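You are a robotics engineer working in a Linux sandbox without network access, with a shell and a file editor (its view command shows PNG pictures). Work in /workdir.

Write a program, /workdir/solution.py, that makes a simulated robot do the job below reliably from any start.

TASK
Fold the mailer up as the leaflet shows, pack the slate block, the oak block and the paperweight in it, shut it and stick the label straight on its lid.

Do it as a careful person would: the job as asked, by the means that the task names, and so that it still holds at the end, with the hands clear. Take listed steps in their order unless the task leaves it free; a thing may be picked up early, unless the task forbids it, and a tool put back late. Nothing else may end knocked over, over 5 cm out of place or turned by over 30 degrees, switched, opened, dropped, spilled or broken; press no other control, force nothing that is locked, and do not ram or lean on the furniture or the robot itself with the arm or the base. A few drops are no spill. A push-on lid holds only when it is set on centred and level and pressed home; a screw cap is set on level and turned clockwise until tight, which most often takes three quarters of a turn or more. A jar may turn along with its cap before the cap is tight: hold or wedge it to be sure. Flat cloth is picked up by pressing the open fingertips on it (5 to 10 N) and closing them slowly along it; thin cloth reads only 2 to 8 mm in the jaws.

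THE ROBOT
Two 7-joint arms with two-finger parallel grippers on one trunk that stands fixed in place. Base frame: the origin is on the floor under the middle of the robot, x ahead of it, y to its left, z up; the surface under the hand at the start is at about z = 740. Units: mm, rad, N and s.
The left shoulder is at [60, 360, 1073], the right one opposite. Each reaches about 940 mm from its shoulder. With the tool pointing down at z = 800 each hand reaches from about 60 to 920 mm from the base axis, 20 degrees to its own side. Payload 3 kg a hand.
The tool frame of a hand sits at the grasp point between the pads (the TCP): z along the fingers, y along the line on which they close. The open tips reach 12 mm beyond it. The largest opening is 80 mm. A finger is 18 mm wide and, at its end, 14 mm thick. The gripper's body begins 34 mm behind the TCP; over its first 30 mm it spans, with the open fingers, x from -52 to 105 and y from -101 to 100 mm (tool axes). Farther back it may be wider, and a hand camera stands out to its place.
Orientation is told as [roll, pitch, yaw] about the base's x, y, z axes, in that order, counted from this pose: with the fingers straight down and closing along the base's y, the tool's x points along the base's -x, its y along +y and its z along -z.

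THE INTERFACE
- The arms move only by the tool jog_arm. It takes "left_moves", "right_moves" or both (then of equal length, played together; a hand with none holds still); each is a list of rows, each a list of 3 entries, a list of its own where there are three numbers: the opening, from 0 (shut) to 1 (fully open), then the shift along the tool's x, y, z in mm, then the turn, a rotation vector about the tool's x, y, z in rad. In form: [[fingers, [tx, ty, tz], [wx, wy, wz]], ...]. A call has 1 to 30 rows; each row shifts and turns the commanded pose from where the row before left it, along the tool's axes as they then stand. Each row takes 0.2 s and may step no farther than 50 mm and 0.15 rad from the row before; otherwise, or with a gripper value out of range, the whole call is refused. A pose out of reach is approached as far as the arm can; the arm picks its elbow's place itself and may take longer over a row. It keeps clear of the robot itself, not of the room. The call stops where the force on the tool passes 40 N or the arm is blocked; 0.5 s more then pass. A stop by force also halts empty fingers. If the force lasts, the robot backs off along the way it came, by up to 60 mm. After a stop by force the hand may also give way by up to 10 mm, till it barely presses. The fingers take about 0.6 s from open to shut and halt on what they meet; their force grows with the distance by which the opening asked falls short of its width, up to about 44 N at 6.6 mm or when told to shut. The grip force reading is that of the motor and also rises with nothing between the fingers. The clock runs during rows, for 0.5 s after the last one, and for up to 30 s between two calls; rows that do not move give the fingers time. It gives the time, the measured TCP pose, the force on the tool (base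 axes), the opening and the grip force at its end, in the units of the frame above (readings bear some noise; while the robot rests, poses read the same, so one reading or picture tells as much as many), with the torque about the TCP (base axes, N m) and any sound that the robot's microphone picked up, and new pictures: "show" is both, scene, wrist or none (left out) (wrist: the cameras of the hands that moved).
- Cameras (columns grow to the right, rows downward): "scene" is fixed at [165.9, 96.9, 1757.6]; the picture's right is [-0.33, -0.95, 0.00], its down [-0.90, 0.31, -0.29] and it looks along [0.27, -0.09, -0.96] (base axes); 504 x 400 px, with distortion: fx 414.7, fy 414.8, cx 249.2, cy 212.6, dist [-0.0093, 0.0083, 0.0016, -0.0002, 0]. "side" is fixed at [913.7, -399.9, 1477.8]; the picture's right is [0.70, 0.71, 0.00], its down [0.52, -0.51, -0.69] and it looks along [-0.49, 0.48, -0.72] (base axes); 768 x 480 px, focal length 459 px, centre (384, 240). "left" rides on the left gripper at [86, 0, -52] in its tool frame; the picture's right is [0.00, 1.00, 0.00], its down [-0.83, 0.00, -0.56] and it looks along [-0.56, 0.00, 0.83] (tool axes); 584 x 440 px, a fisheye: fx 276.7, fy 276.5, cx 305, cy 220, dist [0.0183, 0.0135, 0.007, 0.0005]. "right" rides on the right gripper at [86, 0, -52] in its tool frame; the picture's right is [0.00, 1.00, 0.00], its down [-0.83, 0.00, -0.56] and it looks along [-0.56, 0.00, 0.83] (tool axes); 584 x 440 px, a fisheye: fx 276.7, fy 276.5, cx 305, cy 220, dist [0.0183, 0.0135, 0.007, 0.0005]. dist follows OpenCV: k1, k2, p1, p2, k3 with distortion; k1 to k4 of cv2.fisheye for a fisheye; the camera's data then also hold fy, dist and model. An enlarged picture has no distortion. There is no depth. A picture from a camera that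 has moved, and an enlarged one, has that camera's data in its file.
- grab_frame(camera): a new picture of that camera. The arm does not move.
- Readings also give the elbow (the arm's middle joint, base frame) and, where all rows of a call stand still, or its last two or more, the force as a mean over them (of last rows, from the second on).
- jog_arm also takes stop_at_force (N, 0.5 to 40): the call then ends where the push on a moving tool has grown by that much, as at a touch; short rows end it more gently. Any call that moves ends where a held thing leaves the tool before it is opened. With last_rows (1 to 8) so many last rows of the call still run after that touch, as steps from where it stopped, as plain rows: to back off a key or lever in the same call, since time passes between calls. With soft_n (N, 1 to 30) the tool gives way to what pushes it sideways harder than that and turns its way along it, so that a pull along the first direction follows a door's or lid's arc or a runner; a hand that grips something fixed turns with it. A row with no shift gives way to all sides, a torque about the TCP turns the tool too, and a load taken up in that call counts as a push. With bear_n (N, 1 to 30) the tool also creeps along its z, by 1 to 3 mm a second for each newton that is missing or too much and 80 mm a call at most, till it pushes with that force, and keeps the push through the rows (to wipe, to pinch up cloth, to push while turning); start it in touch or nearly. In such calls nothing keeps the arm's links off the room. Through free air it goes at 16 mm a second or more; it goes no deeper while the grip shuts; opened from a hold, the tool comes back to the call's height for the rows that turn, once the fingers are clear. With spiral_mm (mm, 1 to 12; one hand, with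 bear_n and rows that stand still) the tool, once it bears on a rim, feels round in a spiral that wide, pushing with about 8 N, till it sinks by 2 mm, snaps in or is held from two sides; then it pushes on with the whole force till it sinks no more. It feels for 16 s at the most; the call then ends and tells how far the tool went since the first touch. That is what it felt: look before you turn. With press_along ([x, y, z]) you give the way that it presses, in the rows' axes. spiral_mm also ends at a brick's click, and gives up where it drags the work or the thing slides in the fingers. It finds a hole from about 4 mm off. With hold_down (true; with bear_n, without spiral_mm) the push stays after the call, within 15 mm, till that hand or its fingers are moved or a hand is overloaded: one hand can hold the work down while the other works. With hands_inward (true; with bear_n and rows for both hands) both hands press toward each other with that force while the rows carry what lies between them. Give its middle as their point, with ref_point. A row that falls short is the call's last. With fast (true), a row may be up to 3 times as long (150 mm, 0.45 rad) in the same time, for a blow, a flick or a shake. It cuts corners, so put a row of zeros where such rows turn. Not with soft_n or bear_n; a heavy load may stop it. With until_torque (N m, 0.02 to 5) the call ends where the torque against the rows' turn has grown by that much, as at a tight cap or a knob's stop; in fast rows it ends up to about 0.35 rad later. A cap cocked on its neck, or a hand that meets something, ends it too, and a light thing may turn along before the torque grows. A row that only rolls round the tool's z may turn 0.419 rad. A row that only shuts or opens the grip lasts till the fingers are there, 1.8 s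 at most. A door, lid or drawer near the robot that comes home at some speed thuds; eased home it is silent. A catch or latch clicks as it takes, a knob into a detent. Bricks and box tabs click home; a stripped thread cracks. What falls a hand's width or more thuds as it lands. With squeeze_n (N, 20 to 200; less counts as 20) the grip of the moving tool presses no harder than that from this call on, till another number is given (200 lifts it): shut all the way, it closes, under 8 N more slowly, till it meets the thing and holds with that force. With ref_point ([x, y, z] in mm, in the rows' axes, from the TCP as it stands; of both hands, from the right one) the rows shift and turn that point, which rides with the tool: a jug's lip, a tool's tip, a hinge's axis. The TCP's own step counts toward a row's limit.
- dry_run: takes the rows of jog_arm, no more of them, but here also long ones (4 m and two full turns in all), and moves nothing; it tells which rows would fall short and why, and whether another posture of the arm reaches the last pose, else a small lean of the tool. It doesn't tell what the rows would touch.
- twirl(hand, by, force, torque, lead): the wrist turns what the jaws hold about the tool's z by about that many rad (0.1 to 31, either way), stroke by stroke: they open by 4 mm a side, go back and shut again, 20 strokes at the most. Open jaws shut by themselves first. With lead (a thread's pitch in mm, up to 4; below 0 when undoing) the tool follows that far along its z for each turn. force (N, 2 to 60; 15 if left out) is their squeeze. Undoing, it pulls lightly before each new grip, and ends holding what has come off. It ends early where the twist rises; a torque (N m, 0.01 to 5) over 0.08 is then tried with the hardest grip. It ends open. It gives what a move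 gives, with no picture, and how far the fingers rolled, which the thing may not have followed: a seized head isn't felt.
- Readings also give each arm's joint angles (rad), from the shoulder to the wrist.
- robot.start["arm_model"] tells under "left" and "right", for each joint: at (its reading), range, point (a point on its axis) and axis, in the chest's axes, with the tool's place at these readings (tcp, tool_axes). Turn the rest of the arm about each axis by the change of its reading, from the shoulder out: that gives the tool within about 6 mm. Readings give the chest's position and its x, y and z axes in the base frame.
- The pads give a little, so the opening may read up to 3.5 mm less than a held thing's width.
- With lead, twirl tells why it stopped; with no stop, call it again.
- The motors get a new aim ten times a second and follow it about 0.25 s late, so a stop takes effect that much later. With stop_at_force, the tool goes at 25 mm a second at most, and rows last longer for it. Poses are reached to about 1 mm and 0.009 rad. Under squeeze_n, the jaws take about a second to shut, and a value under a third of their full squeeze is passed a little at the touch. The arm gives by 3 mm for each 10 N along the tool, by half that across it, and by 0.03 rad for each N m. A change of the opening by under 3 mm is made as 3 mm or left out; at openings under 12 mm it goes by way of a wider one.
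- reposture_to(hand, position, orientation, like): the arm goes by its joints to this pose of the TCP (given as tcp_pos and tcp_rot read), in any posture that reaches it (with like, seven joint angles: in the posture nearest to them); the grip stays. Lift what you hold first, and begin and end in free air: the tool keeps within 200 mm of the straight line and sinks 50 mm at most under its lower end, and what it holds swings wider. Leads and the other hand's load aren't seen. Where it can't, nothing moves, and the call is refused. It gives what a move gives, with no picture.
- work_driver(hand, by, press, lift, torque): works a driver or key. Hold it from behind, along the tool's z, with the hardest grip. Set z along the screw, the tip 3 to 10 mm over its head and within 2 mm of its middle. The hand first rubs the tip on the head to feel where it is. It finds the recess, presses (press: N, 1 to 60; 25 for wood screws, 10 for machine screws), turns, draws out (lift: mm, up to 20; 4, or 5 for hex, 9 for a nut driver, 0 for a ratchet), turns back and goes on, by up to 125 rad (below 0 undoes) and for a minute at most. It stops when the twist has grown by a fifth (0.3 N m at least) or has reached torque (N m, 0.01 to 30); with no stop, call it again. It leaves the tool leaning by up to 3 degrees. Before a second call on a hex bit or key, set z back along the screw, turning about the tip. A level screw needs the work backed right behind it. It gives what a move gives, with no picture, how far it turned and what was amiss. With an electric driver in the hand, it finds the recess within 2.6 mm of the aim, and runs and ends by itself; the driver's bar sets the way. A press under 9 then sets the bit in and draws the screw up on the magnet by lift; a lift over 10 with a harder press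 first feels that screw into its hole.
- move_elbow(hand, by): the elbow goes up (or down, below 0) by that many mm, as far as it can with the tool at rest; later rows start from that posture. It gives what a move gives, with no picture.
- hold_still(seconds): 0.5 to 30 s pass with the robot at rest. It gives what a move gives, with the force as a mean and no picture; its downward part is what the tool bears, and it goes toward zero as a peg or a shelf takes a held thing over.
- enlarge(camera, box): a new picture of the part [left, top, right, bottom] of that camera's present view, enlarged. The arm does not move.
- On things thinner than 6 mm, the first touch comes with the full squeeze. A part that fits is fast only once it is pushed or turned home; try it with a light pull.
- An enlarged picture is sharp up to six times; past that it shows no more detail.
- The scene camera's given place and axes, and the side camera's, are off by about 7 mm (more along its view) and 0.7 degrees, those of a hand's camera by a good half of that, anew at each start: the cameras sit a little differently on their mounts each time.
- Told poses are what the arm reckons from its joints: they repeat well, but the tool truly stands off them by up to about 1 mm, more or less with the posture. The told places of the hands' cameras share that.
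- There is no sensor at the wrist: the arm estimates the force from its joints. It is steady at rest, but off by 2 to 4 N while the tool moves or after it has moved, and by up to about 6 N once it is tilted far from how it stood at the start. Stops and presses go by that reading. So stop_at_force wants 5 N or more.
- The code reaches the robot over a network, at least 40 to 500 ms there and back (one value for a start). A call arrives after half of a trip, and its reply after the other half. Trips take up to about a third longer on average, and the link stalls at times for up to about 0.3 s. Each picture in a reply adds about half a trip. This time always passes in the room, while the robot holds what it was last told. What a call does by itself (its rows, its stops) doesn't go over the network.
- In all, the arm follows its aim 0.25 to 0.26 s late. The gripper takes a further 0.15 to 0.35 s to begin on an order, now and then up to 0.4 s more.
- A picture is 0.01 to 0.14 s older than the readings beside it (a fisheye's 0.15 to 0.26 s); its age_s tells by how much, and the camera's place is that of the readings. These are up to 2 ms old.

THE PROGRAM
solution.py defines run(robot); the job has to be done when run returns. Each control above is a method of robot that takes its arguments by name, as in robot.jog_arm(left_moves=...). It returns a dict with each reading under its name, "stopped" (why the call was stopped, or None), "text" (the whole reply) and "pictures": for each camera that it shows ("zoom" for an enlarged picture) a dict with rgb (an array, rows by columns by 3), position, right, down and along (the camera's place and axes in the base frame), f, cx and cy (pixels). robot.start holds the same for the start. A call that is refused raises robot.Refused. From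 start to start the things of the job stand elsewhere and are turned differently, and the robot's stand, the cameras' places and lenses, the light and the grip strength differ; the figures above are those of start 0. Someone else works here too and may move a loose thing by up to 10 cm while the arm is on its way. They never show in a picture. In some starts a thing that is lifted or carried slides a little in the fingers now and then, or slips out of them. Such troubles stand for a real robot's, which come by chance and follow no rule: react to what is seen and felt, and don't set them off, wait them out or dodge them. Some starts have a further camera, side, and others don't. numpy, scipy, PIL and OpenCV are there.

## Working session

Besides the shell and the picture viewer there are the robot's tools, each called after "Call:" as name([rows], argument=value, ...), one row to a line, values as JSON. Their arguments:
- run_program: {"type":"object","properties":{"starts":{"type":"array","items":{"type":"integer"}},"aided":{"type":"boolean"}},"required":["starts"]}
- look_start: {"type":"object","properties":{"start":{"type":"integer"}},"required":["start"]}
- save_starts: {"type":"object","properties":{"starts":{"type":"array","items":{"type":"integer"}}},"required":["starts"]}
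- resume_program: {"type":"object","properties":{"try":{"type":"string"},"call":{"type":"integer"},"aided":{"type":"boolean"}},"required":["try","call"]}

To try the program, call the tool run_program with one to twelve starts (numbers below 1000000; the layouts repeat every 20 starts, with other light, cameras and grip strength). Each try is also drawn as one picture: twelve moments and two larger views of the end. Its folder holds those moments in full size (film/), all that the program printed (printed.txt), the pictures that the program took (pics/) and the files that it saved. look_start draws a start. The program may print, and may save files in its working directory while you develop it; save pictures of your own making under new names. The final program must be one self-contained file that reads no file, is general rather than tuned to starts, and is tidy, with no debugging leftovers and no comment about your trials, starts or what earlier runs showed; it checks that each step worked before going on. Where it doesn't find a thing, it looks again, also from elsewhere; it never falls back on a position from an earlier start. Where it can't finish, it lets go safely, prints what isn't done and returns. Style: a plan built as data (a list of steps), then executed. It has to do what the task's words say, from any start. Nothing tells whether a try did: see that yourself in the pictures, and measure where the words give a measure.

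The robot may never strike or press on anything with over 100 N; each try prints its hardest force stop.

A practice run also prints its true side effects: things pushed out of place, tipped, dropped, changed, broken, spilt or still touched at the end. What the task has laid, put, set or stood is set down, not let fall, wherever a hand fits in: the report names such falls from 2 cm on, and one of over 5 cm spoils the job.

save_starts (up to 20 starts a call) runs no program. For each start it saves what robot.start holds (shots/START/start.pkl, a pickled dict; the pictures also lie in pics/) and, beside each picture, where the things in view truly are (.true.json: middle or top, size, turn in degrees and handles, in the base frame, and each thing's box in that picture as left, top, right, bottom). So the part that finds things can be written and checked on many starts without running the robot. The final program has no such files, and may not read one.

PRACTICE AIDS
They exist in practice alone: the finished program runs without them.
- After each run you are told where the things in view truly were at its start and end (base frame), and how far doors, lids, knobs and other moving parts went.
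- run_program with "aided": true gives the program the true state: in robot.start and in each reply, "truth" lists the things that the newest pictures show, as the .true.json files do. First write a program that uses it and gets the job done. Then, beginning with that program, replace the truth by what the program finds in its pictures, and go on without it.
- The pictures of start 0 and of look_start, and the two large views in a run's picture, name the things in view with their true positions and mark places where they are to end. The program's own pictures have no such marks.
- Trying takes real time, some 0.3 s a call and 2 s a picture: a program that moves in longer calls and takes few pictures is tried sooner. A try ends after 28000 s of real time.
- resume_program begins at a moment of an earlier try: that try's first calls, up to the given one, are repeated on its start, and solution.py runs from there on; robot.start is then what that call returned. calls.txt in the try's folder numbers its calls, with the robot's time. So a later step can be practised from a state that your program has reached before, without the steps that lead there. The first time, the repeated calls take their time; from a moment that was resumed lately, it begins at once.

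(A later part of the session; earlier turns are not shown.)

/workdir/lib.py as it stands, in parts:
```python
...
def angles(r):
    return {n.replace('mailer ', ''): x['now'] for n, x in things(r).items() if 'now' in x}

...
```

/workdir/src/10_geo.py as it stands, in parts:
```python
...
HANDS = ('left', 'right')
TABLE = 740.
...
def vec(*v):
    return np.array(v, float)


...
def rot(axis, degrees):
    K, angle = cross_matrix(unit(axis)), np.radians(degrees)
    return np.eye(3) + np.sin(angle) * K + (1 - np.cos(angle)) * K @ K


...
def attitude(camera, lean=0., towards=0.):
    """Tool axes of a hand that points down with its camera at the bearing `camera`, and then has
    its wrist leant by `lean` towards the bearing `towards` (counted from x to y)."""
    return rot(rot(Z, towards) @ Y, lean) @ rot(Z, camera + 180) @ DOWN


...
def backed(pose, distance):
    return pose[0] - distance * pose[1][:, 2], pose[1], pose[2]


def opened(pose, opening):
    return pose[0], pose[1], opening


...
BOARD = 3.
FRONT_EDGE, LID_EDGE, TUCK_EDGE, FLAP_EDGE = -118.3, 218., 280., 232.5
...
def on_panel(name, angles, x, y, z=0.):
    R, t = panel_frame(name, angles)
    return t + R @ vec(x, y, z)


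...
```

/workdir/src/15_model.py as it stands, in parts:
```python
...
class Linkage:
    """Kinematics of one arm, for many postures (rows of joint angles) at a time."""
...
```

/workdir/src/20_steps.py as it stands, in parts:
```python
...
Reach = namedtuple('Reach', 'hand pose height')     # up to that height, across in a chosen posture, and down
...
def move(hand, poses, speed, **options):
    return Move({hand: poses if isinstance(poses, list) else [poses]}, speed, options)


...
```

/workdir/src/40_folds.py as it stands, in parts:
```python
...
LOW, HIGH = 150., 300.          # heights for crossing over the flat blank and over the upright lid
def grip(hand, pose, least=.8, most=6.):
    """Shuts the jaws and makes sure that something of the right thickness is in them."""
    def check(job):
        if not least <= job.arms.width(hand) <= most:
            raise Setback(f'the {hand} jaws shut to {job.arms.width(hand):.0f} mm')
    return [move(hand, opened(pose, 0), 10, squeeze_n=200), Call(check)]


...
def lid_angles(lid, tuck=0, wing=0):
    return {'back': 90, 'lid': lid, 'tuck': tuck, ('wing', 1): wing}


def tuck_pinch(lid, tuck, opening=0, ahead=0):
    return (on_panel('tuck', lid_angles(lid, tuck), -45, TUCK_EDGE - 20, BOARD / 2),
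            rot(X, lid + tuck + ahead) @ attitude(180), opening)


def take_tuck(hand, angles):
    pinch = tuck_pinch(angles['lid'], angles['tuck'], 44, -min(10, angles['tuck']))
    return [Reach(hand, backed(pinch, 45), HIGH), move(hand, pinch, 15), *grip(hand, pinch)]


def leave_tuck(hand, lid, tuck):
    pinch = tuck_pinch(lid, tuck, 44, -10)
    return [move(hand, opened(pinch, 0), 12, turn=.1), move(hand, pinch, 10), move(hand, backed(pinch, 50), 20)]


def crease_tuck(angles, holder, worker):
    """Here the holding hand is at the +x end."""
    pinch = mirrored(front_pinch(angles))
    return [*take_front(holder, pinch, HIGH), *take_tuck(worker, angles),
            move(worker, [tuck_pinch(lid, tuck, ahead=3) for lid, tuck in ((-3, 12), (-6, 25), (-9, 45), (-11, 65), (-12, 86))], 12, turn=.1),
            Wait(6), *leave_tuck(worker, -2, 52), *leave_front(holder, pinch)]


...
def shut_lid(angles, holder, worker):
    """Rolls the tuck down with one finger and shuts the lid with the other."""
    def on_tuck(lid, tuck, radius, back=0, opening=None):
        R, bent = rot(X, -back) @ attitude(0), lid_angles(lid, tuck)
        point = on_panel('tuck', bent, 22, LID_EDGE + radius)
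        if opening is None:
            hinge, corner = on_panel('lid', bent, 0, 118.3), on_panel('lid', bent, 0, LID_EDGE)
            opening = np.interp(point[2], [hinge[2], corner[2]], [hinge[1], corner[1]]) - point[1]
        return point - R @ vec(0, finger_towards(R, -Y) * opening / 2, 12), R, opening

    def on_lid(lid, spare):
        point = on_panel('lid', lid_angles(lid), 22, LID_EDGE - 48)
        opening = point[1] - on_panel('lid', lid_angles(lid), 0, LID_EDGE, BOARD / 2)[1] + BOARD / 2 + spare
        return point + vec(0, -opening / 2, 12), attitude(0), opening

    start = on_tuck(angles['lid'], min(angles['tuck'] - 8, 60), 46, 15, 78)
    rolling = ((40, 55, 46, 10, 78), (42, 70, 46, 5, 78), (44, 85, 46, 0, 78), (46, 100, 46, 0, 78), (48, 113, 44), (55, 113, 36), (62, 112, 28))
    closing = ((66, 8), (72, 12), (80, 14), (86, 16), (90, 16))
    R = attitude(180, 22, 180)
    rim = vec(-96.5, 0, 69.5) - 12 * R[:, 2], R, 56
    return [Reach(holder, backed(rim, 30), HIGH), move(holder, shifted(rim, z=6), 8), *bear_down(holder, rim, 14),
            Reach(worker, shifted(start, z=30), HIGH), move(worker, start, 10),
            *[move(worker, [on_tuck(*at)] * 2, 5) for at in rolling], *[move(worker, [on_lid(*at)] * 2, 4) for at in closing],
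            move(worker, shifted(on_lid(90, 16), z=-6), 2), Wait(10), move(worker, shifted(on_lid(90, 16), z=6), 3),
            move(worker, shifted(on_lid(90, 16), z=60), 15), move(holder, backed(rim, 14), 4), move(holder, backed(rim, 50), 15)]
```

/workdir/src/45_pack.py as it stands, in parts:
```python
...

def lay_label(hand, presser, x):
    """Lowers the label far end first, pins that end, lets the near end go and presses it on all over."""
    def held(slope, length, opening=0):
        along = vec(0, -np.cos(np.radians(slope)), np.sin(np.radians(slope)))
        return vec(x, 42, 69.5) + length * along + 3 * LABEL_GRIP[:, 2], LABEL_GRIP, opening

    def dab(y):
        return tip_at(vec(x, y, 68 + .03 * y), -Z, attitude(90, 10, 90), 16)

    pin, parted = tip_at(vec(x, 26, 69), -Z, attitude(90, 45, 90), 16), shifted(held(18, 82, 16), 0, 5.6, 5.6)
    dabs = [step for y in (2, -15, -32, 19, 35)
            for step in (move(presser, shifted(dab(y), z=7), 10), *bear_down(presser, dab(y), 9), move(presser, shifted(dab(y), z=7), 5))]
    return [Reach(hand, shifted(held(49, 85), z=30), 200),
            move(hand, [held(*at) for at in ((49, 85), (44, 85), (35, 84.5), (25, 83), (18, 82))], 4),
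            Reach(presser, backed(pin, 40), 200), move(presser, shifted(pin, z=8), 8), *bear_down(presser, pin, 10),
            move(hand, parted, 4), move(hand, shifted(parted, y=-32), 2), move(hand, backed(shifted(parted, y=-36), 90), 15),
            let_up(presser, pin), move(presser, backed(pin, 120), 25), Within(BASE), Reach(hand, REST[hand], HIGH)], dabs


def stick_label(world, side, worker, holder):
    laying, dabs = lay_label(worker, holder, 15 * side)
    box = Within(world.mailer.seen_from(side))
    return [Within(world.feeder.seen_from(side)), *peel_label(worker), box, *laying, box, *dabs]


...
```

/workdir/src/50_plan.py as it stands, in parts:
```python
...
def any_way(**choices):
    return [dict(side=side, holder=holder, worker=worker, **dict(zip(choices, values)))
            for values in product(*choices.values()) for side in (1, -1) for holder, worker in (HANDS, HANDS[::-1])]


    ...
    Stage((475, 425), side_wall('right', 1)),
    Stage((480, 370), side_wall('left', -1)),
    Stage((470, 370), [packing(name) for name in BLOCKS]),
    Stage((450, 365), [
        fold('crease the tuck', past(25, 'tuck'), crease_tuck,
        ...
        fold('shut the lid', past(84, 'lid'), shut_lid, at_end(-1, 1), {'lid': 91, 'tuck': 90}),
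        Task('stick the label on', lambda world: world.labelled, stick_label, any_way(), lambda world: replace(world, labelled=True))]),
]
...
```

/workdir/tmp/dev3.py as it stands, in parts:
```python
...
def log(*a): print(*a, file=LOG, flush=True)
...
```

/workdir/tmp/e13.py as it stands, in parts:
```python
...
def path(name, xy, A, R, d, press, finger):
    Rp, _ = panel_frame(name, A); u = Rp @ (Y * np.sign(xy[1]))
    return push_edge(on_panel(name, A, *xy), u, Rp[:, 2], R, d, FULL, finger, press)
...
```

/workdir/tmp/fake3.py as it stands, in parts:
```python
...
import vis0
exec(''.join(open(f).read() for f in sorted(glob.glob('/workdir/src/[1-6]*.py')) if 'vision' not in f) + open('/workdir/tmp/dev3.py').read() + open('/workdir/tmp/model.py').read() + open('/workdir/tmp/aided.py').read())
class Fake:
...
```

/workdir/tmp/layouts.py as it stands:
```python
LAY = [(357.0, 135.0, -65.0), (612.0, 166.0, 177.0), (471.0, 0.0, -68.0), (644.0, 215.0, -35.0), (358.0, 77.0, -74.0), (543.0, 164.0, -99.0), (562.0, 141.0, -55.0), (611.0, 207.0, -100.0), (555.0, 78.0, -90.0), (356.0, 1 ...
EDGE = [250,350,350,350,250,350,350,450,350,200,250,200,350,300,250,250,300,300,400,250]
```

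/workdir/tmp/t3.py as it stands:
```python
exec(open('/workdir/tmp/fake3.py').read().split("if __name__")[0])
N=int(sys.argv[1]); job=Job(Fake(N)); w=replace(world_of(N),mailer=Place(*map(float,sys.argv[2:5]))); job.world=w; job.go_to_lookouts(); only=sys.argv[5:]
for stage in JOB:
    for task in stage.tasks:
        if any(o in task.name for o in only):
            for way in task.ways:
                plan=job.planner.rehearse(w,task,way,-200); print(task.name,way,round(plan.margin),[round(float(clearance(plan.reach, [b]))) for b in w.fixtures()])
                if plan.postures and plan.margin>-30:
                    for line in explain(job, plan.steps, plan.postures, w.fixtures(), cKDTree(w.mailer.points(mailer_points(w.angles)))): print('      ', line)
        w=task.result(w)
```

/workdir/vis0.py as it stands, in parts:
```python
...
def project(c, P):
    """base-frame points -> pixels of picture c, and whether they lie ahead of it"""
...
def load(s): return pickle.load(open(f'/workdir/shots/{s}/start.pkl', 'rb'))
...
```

```bash
cd /workdir && python3 - <<'E'
p='/workdir/src/40_folds.py'; s=open(p).read()
a=s.index("def tuck_pinch("); b=s.index("def crease_tuck(")
s=s[:a]+'''def tuck_pinch(lid, tuck, opening=0, ahead=0):
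    """The jaws astride the tuck's edge at the -x end, where turning it is mostly a roll of the wrist."""
    return (on_panel('tuck', lid_angles(lid, tuck), -58, LID_EDGE + 44, BOARD / 2),
            rot(X, lid + tuck + ahead) @ attitude(0, 70, 180), opening)


def take_tuck(hand, angles):
    pinch = tuck_pinch(angles['lid'], angles['tuck'], 60)
    return [Reach(hand, backed(pinch, 55), HIGH), move(hand, pinch, 15), *grip(hand, pinch)]


def leave_tuck(hand, lid, tuck):
    pinch = tuck_pinch(lid, tuck, 60)
    return [move(hand, opened(pinch, 0), 12, turn=.1), move(hand, pinch, 10), move(hand, backed(pinch, 70), 20)]


'''+s[b:]
s=s.replace("rim = vec(-96.5, 0, 69.5)","rim = vec(-96.5, 7, 69.5)")
open(p,'w').write(s)
p='/workdir/src/45_pack.py'; s=open(p).read()
s=s.replace("def lay_label(hand, presser, x):","def lay_label(hand, presser, x, bearing):")
s=s.replace("attitude(90, 10, 90), 16)","attitude(bearing, 10, bearing), 16)").replace("attitude(90, 45, 90), 16)","attitude(bearing, 45, bearing), 16)")
s=s.replace("def stick_label(world, side, worker, holder):\n    laying, dabs = lay_label(worker, holder, 15 * side)","def stick_label(world, side, worker, holder, skew):\n    laying, dabs = lay_label(worker, holder, 15 * side, 90 + skew * side * (1 if holder == 'left' else -1))")
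open(p,'w').write(s)
p='/workdir/src/50_plan.py'; s=open(p).read()
s=s.replace("stick_label, any_way(),","stick_label, any_way(skew=(0, 25, 45)),")
open(p,'w').write(s)
p='/workdir/tmp/model.py'; s=open(p).read()
open(p,'w').write(s)
E
python3 tmp/t3.py 8 520 10 -90 'crease the' stick wings shut | grep -v -- '-999'
```

```text
crease the tuck {'side': 1, 'holder': 'right', 'worker': 'left'} 54 [84, 155, 247, 183, 216, 177]
crease the tuck {'side': -1, 'holder': 'left', 'worker': 'right'} 40 [84, 56, 134, 183, 216, 228]
crease the lid {'side': 1, 'worker': 'left'} 41 [84, 406, 454, 254, 278, 204]
crease the lid {'side': -1, 'worker': 'right'} 19 [576, 10, 215, 254, 278, 404]
       right1 {'box1': 19} q=[0.2, -0.0, 0.0, 2.5, 1.8, 1.1, -0.0]
crease the left wing {'side': -1, 'holder': 'right', 'worker': 'left'} 40 [84, 29, 229, 208, 263, 82]
crease the right wing {'side': 1, 'holder': 'left', 'worker': 'right'} 47 [84, 56, 144, 208, 264, 217]
put the wings in {'side': 1, 'holder': 'left', 'worker': 'right'} 40 [84, 32, 183, 253, 311, 107]
shut the lid {'side': -1, 'holder': 'right', 'worker': 'left'} 48 [84, 114, 233, 200, 260, 250]
shut the lid {'side': 1, 'holder': 'left', 'worker': 'right'} 39 [84, 188, 247, 200, 260, 153]
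stick the label on {'side': 1, 'holder': 'right', 'worker': 'left', 'skew': 0} -7 [40, 188, 247, 64, 53, 6]
       left9 {'other': 14, 'sv': 23} q=[-0.9, -1.1, 1.8, 2.3, 1.4, 0.3, 1.6]
       right11 {'other': 14, 'strain': -8, 'sv': 8} q=[0.4, 0.9, 0.2, 1.0, 0.2, 1.9, -2.6]
stick the label on {'side': -1, 'holder': 'right', 'worker': 'left', 'skew': 0} -7 [15, 188, 247, 64, 53, 6]
       left1 {'q2': 1} q=[-1.8, -1.7, 1.6, 2.5, 2.4, 1.5, -3.0]
       right11 {'strain': -8, 'sv': 8} q=[0.4, 0.9, 0.2, 1.0, 0.2, 1.9, -2.6]
stick the label on {'side': 1, 'holder': 'right', 'worker': 'left', 'skew': 25} 20 [40, 188, 226, 82, 74, 6]
stick the label on {'side': -1, 'holder': 'right', 'worker': 'left', 'skew': 25} 1 [15, 188, 226, 82, 74, 6]
       left1 {'q2': 1} q=[-1.8, -1.7, 1.6, 2.5, 2.4, 1.5, -3.0]
stick the label on {'side': 1, 'holder': 'right', 'worker': 'left', 'skew': 45} 20 [40, 184, 158, 122, 122, 6]
stick the label on {'side': -1, 'holder': 'right', 'worker': 'left', 'skew': 45} 1 [15, 184, 158, 122, 122, 6]
       left1 {'q2': 1} q=[-1.8, -1.7, 1.6, 2.5, 2.4, 1.5, -3.0]
```

```bash
cd /workdir && sed -i 's/any_way(skew=(0, 25, 45))/any_way(skew=(25, 45, 0))/' src/50_plan.py && sed -i 's/Stage((450, 365), \[/Stage((490, 385), [/; s/Stage((470, 370), \[packing/Stage((490, 385), [packing/; s/Stage((480, 370), side_wall/Stage((490, 385), side_wall/' src/50_plan.py && cat > fakeall.sh <<'E'
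#!/bin/bash
cd /workdir; export OMP_NUM_THREADS=1 OPENBLAS_NUM_THREADS=1
for n in ${@:-$(seq 0 19)}; do echo $n; done | xargs -P 2 -I{} sh -c 'python3 tmp/fake3.py {} > tmp/fake_{}.out 2>&1'
E
cat > tmp/fsum.py <<'E'
import re,sys
for n in (map(int,sys.argv[1:]) if sys.argv[1:] else range(20)):
    try: L=open(f'/workdir/tmp/fake_{n}.out').read().split('\n')
    except: continue
    out=[];cpu=0
    for l in L:
        m=re.search(r'> (.*?) (\S*) \S+ m=(-?\d+) \((\d+)r (\d+)s',l)
        if m:
            cpu+=int(m[5]); name=m[1].replace(' the','')
            if 'slide' in name: out.append(f'S{m[2]}'+(f'!{m[3]}' if int(m[3])<15 else ''))
            elif 'aside' in name: out.append('P'+name[5]+(f'!{m[3]}' if int(m[3])<12 else ''))
            elif int(m[3])<15: out.append(f'{name}!{m[3]}')
        elif l and not l.startswith('---'): out.append(l[:70])
    print(n,f'{cpu}s',' '.join(out))
E
chmod +x fakeall.sh; time timeout 570 ./fakeall.sh; python3 tmp/fsum.py
```

```text
0 42s Ps Po!-11 Pp S(430,0,-90) S(445,75,-90) pack oak block!-9 S(490,35,-90)
1 28s Pp S(460,0,-90) S(445,75,-90) pack slate block!-0 pack oak block!6 S(490,35,-90)
2 27s Pp S(445,75,-90) pack oak block!-4 S(490,35,-90)
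3 43s Po Pp S(430,100,-90) Po!11 S(505,175,-78) raise right side!12 crease right wing!13
4 38s Pp!11 S(430,0,-90) S(445,75,-90) fold left ears in!12 pack paperweight!12 crease right wing!5 stick label on!-13
5 70s Po Pp S(460,50,-90) S(475,125,-78) S(490,85,-90) stick label on!7
6 31s Ps S(460,0,-90) S(445,75,-90) pack oak block!-5 S(490,35,-90)
7 38s Ps Pp S(525,0,-90) S(555,75,-90) S(555,105,-90) S(525,35,-90) pack oak block!-6
8 26s Ps S(460,0,-90) S(445,75,-90) pack oak block!13 S(490,35,-90)
9 72s Ps!8 Po S(370,70,-78) Po Pp S(505,145,-90) fold right ears in!6 raise right side!12 roll right side in!13 S(460,135,-78) S(520,105,-90) S(460,105,-90)
10 35s Ps!-41 Pp S(430,0,-90) S(445,75,-90) pack slate block!-9 pack oak block!4 S(490,35,-90)
11 48s Ps Pp S(370,70,-78)!-5 Po Pp!1 S(475,175,-78) fold right ears in!13 raise right side!12 S(430,105,-90) S(490,135,-90) pack oak block!13 pack paperweight!1 S(490,105,-90)
12 48s Ps Po S(460,0,-90) S(445,75,-90) pack paperweight!-40 crease right wing!5 stick label on!-37
13 24s Ps!-3 Ps Ps Ps Ps Ps Stopped: could not move the slate block aside. Not done: raise the bac
14 26s Po S(475,125,-78) S(460,85,-78) pack slate block!-45 pack paperweight!-42 Stopped: found no way to crease the tuck. Not done: crease the tuck, c
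15 29s Ps S(430,0,-90) S(445,75,-90) pack slate block!12 S(490,35,-90)
16 47s Ps!-8 Ps Po Pp S(460,0,-90) Pp S(445,75,-90) pack slate block!14 crease right wing!5 stick label on!-32
17 21s Ps raise back wall!11 Po S(460,35,-90) pack paperweight!-26
18 26s Po S(475,0,-90) S(535,75,-90) raise right side!14 S(490,35,-90) pack slate block!-23 pack paperweight!8
19 20s S(445,75,-90) S(490,35,-90)
real	7m1.892s
user	13m45.027s
sys	0m5.330s
```

```bash
cd /workdir && for n in 4 12 16 5; do grep -A5 'stick the label' tmp/fake_$n.log | cut -c1-170; done; for n in 0 10 12 14 17 18 13; do grep -A3 -E '(pack|aside).* m=-[1-9]' tmp/fake_$n.log | grep -v '^--' | grep -v -E 'm=[0-9]' | cut -c1-170; done; head -8 tmp/fake_13.out | cut -c1-150;  head -8 tmp/fake_9.out | cut -c1-150
```

```text
0 t=837 (445,75,-90) [F=89 B=89 L=91 K=90 rI=90 rLw=88 lI=90 lLw=88] > stick the label on  1,r,l,25 m=-13 (12r 2s)
       left1 {'box0': -11, 'way box0': -13} q=[-0.7, -0.1, 0.5, 2.7, 1.7, 0.6, -0.7]
       hands vs boxes [-22, 190, 164, 58, 53, 6]
0 t=867 (445,75,-90) [F=89 B=89 L=91 K=90 rI=90 rLw=88 lI=90 lLw=88] > stick the label on  1,r,l,25 m=-37 (12r 2s)
       left1 {'box0': -37, 'way box0': -31} q=[-0.4, 0.2, 0.2, 2.3, 1.6, 0.4, -0.5]
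       hands vs boxes [-47, 190, 241, 127, 142, 6]
0 t=940 (445,75,-90) [F=89 B=89 L=91 K=90 rI=90 rLw=88 lI=90 lLw=88] > stick the label on  1,r,l,25 m=-32 (12r 1s)
       left1 {'box0': -32, 'way box0': -30} q=[-0.3, 0.2, 0.1, 2.3, 1.7, 0.4, -0.5]
       hands vs boxes [-40, 190, 200, 84, 96, 6]
0 t=885 (490,85,-90) [F=89 B=89 L=91 K=90 rI=90 rLw=88 lI=90 lLw=88] > stick the label on  1,r,l,25 m=7 (12r 1s)
       left1 {'box0': 7, 'way box0': 17} q=[-0.1, 0.3, -0.1, 2.2, 1.5, 0.5, -0.5]
       hands vs boxes [-5, 183, 239, 100, 100, 6]
0 t=120 (357,135,-65) [F=80] > move the oak block aside ['(640,-270,0)'] r,0 m=-11 (70r 5s)
       hands vs boxes [603, -23, -3, -25, 7, 421]
0 t=601 (445,75,-90) [F=89 B=89 rI=90 lI=90] > pack the oak block  r,0 m=-9 (168r 3s)
       right1 {'cloud': 16} q=[0.3, 0.1, -0.2, 2.0, 0.0, 1.0, -3.0]
       hands vs boxes [350, -23, -3, 63, 87, 186]
0 t=89 (387,94,-128) [F=80] > move the slate block aside ['(310,-270,0)'] r,180 m=-41 (73r 5s)
       right1 {'q4': 1} q=[-1.8, -0.9, 1.7, 1.6, 0.9, 1.4, -1.9]
       hands vs boxes [622, -23, 106, -55, 5, 365]
0 t=541 (445,75,-90) [F=89 B=89 rI=90 lI=90] > pack the slate block  r,0 m=-9 (172r 2s)
       right1 {'q4': -5, 'cloud': 18, 'self': 0, 'strain': 19, 'sv': 15} q=[1.2, -1.3, -0.8, 2.9, -0.7, 1.5, -2.1]
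       hands vs boxes [323, -23, 164, 237, 297, 188]
0 t=608 (445,75,-90) [F=89 B=89 rI=90 lI=90] > pack the paperweight  r,0 m=-40 (164r 2s)
       right1 {'cloud': 18} q=[0.3, 0.8, -0.0, 1.0, 0.0, 1.4, -1.2]
       hands vs boxes [398, 90, 110, -54, -5, 324]
0 t=516 (460,85,-78) [F=89 B=89 rI=90 lI=90] > pack the slate block  r,180 m=-45 (172r 2s)
       right1 {'cloud': 18} q=[0.2, 0.4, 0.1, 1.6, -0.0, 1.1, -1.3]
       hands vs boxes [367, 33, 48, -59, -5, 170]
0 t=578 (460,85,-78) [F=89 B=89 rI=90 lI=90] > pack the paperweight  r,0 m=-42 (164r 2s)
       right1 {'q7': 21, 'cloud': 4} q=[1.1, 0.9, -1.0, 1.2, 0.7, 1.4, 2.0]
       hands vs boxes [440, 87, 126, -56, 4, 238]
0 t=582 (460,35,-90) [F=89 B=89 rI=90 lI=90] > pack the paperweight  r,0 m=-26 (164r 2s)
       right1 {'cloud': 18} q=[0.4, 0.7, -0.1, 1.2, 0.1, 1.3, 0.6]
       hands vs boxes [438, 83, 118, -40, 20, 245]
0 t=535 (490,35,-90) [F=89 B=89 rI=90 lI=90] > pack the slate block  r,0 m=-23 (172r 2s)
       right1 {'straight': 20, 'cloud': 18, 'sv': 0} q=[0.2, 1.0, 0.1, 0.7, -0.1, 1.5, -1.3]
       hands vs boxes [363, 83, 106, -37, 23, 201]
0 t=92 (459,174,150) [F=80] > move the slate block aside ['(720,-130,0)'] r,180 m=-3 (72r 6s)
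       hands vs boxes [580, 67, 87, -17, 43, 356]
--- layout 13
0 t=8 (459,174,150) [] > loosen the front wall  1,r,l,25 m=22 (12r 2s)
0 t=47 (459,174,150) [F=14] > raise the front wall  1,r,l,0,-1 m=26 (6r 1s)
0 t=92 (459,174,150) [F=80] > move the slate block aside ['(720,-130,0)'] r,180 m=-3 (72r 6s)
0 t=118 (459,174,150) [F=80] > move the slate block aside ['(720,-130,0)'] r,180 m=20 (20r 3s)
0 t=142 (459,174,150) [F=80] > move the slate block aside ['(720,-130,0)'] r,180 m=20 (20r 3s)
0 t=166 (459,174,150) [F=80] > move the slate block aside ['(720,-130,0)'] r,180 m=20 (20r 3s)
0 t=191 (459,174,150) [F=80] > move the slate block aside ['(720,-130,0)'] r,180 m=20 (20r 3s)
--- layout 9
0 t=8 (356,194,-97) [] > loosen the front wall  1,l,r,0 m=47 (1r 0s)
0 t=47 (356,194,-97) [F=14] > raise the front wall  1,l,r,0,1 m=43 (1r 0s)
0 t=90 (356,194,-97) [F=80] > move the slate block aside ['(290,-170,90)'] l,0 m=8 (82r 8s)
0 t=118 (356,194,-97) [F=80] > move the oak block aside ['(590,-80,0)'] r,180 m=16 (10r 3s)
0 t=144 (356,194,-97) [F=80] > slide the mailer (370,70,-78) -1,r m=44 (6r 2s)
0 t=163 (370,70,-78) [F=80] > raise the back wall  -1,r,l m=20 (2r 1s)
0 t=236 (370,70,-78) [F=80 B=75] > move the oak block aside ['(620,-140,0)'] r,180 m=20 (52r 8s)
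```

```bash
cd /workdir && cat > tmp/t6.py <<'E'
import sys; sys.path.insert(0,'/workdir')
from vis0 import *
exec(open('/workdir/tmp/layouts.py').read())
ims=[]
for s in (8,14,9,7):
    d=load(s); c=d['pictures']['scene']; im=cv2.resize(c['rgb'],None,fx=1.5,fy=1.5,interpolation=cv2.INTER_CUBIC)
    e=EDGE[s]
    for x,z in ((e,740),(e+500,740)):
        uv,ok=project(c,[(x,y,z) for y in range(-400,601,100)])
        for p in uv: cv2.circle(im,tuple(int(v*1.5) for v in p),2,(255,0,0),-1)
    ims.append(im)
cv2.imwrite('/workdir/tmp/a.png',np.vstack([np.hstack(ims[:2]),np.hstack(ims[2:])])[...,::-1])
E
python3 tmp/t6.py
```

```text
(no output)
```

View /workdir/tmp/a.png

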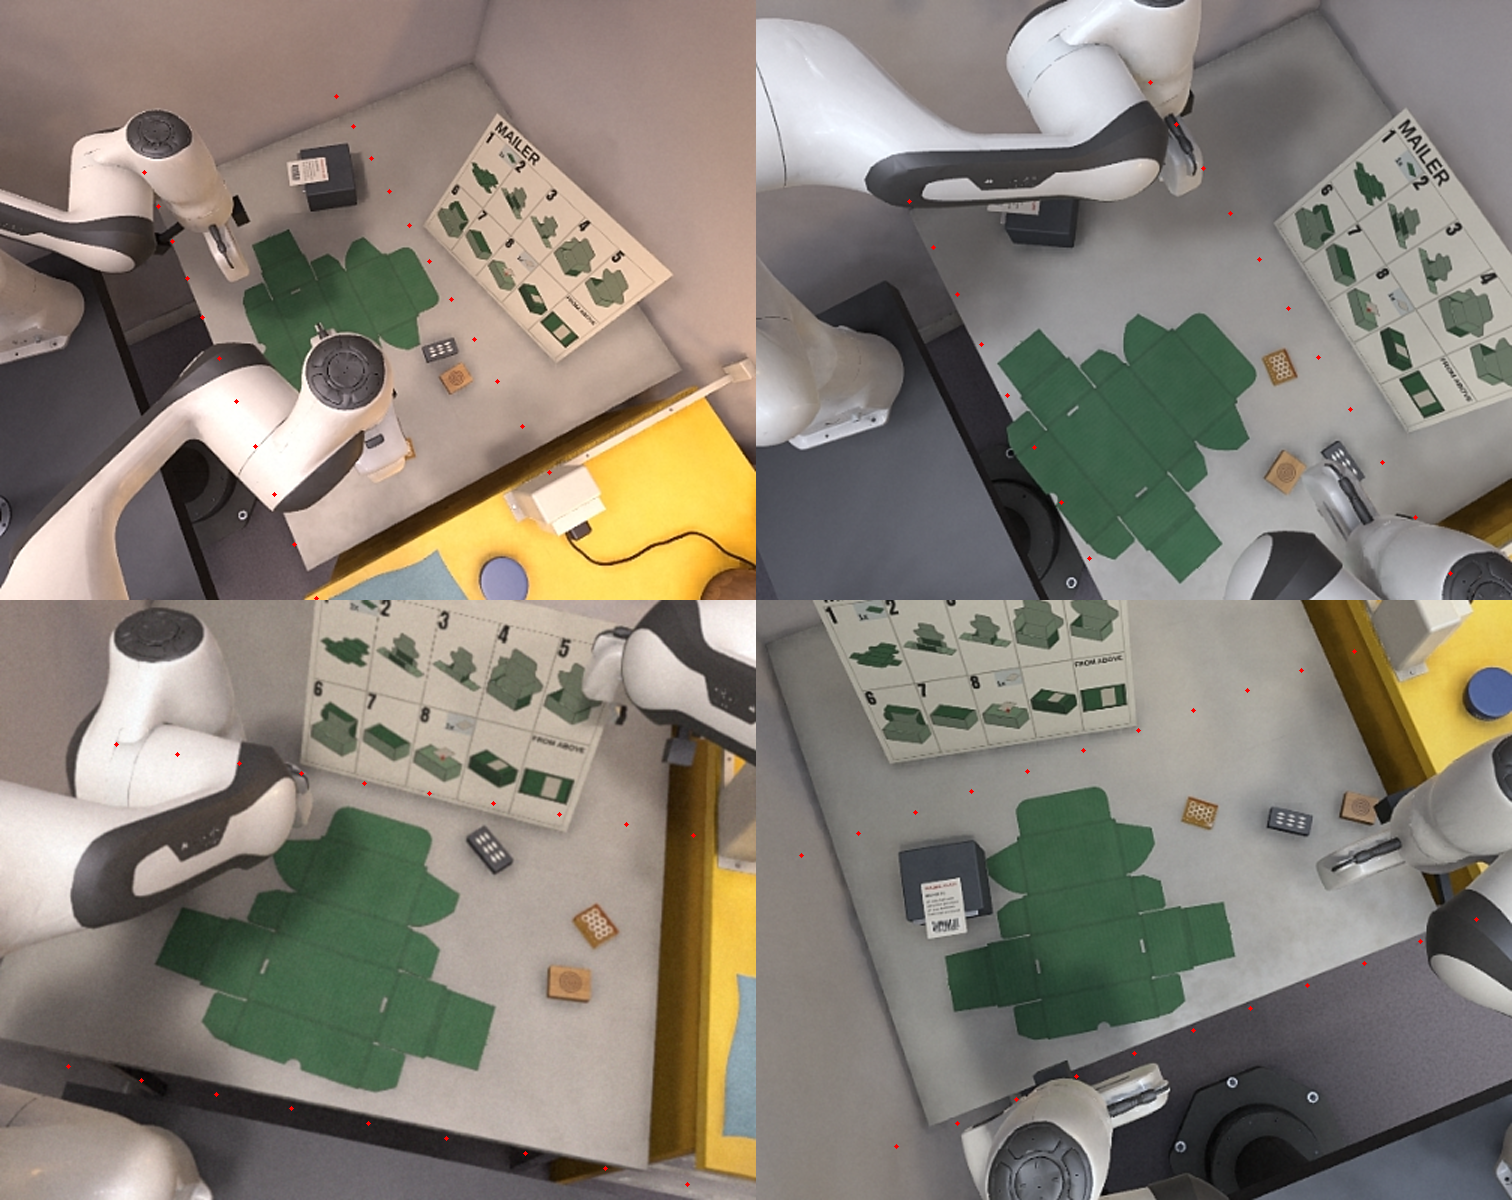

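```bash
cd /workdir && cat > src/30_vision.py <<'E'
# ================================================================ pictures

class View:
    """A picture and its camera. `error` (shift in mm, turn in degrees, both in the camera's axes) corrects the told place."""

    def __init__(self, camera, picture, robot, error=np.zeros(6)):
        self.camera, self.rgb = camera, np.float32(picture['rgb'])
        self.told = vec(*picture['position']), np.array([picture[axis] for axis in ('right', 'down', 'along')]).T
        self.focal, self.centre = vec(picture['f'], picture.get('fy', picture['f'])), vec(picture['cx'], picture['cy'])
        self.fisheye, self.dist = 'fish' in str(picture.get('model')), picture.get('dist') or [0] * 5
        self.correct(error)
        self.free = self.not_covered(robot)

    def correct(self, error):
        position, axes = self.told
        self.position, self.axes = position + axes @ error[:3], axes @ Rotation.from_rotvec(error[3:], degrees=True).as_matrix()

    def project(self, points):
        """The pixels of these points; far outside the picture for those that lie behind the camera."""
        local = (np.asarray(points) - self.position) @ self.axes
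        plane, k = local[..., :2] / np.maximum(local[..., 2:], 1e-3), self.dist
        squared = (plane ** 2).sum(-1, keepdims=True) + 1e-12
        if self.fisheye:
            angle = np.arctan(np.sqrt(squared))
            plane = plane * angle * np.polyval([*k[::-1], 1], angle ** 2) / np.sqrt(squared)
        else:
            tangential, near = vec(k[3], k[2]), np.minimum(squared, 1.2)
            plane = plane * (np.polyval([k[4], k[1], k[0], 1], near) + 2 * np.clip(plane @ tangential, -1, 1)[..., None]) + near * tangential
        return np.clip(plane * self.focal + self.centre, -2000, 2000)

    def not_covered(self, robot):
        """Which pixels are not hidden by the arms, given as {hand: balls}."""
        free = np.ones(self.rgb.shape[:2], np.uint8)
        for hand, balls in robot.items():
            if hand == self.camera:
                free[int(self.centre[1]) + 66:] = 0
                continue
            for ball, pixel in zip(balls, self.project(balls[:, :3])):
                depth = (ball[:3] - self.position) @ self.axes[:, 2]
                if depth > 40:
                    cv2.circle(free, tuple(map(int, pixel)), int(self.focal[0] * (ball[3] + 16) / depth), 0, -1)
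        return free

    def sample(self, image, points, outside=0.):
        return self.at_pixels(image, self.project(points), outside)

    @staticmethod
    def at_pixels(image, pixels, outside=0.):
        grid = np.float32(pixels if pixels.ndim == 3 else pixels[None])
        values = cv2.remap(np.float32(image), grid, None, cv2.INTER_LINEAR, borderValue=(outside,) * 3)
        return values if pixels.ndim == 3 else values[0]

    def from_above(self, xs, ys, z=0.):
        """The colours on a level grid, and NaN where it is hidden."""
        grid = level_grid(xs, ys, z)
        return np.where(self.sample(self.free, grid)[..., None] > .99, self.sample(self.rgb, grid), np.nan)


def level_grid(xs, ys, z):
    return np.stack(np.broadcast_arrays(xs[:, None], ys[None], np.float64(TABLE + z)), -1)


# ================================================================ finding the room

def table_edge(views, xs, ys, axis):
    """Where, along x or y, the dark gap beside the table gives way to its top."""
    steps = []
    for view in views:
        blue = np.moveaxis(np.log(view.from_above(xs, ys)[..., 2] + 10), axis, 0)
        steps.append(np.clip(blue[4:] - blue[:-4], -.6, .6))
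    steps = np.hstack(steps)
    seen = np.isfinite(steps).sum(1)
    return (xs, ys)[axis][2 + np.argmax(np.nansum(steps, 1) / np.maximum(seen, .5 * seen.max()))]


E
cat > tmp/v1.py <<'E'
import sys,glob; sys.path.insert(0,'/workdir'); import vis0
exec(''.join(open(f'/workdir/src/{f}').read() for f in ('10_geo.py','15_model.py','30_vision.py'))); exec(open('/workdir/tmp/layouts.py').read())
np.set_printoptions(precision=1, suppress=True, linewidth=200)
def start_views(s):
    d=vis0.load(s); robot={h:Linkage(d,h).balls(vec(*d[h+'_joint angles'])[None])[0] for h in HANDS}
    return {c:View(c,p,robot) for c,p in d['pictures'].items()}
if __name__=='__main__':
  for s in range(20):
    V=start_views(s); out=[]
    for vs in [list(V.values())]+[[v] for v in V.values()]:
        e=table_edge(vs,np.arange(130,620,4.),np.arange(-250,500,10.),0)
        b=table_edge(vs,np.arange(e+30,e+600,10.),np.arange(-520,-120,4.),1) ; out.append(f'{e:.0f},{b:.0f}')
    print(s,EDGE[s],list(V),out)
E
python3 tmp/v1.py 2>&1 | grep -v -i warn
```

```text
Traceback (most recent call last):
  File "/workdir/tmp/v1.py", line 9, in <module>
    V=start_views(s); out=[]
  File "/workdir/tmp/v1.py", line 6, in start_views
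    return {c:View(c,p,robot) for c,p in d['pictures'].items()}
              ~~~~^^^^^^^^^^^
  File "<string>", line 371, in __init__
ValueError: The truth value of an array with more than one element is ambiguous. Use a.any() or a.all()
```

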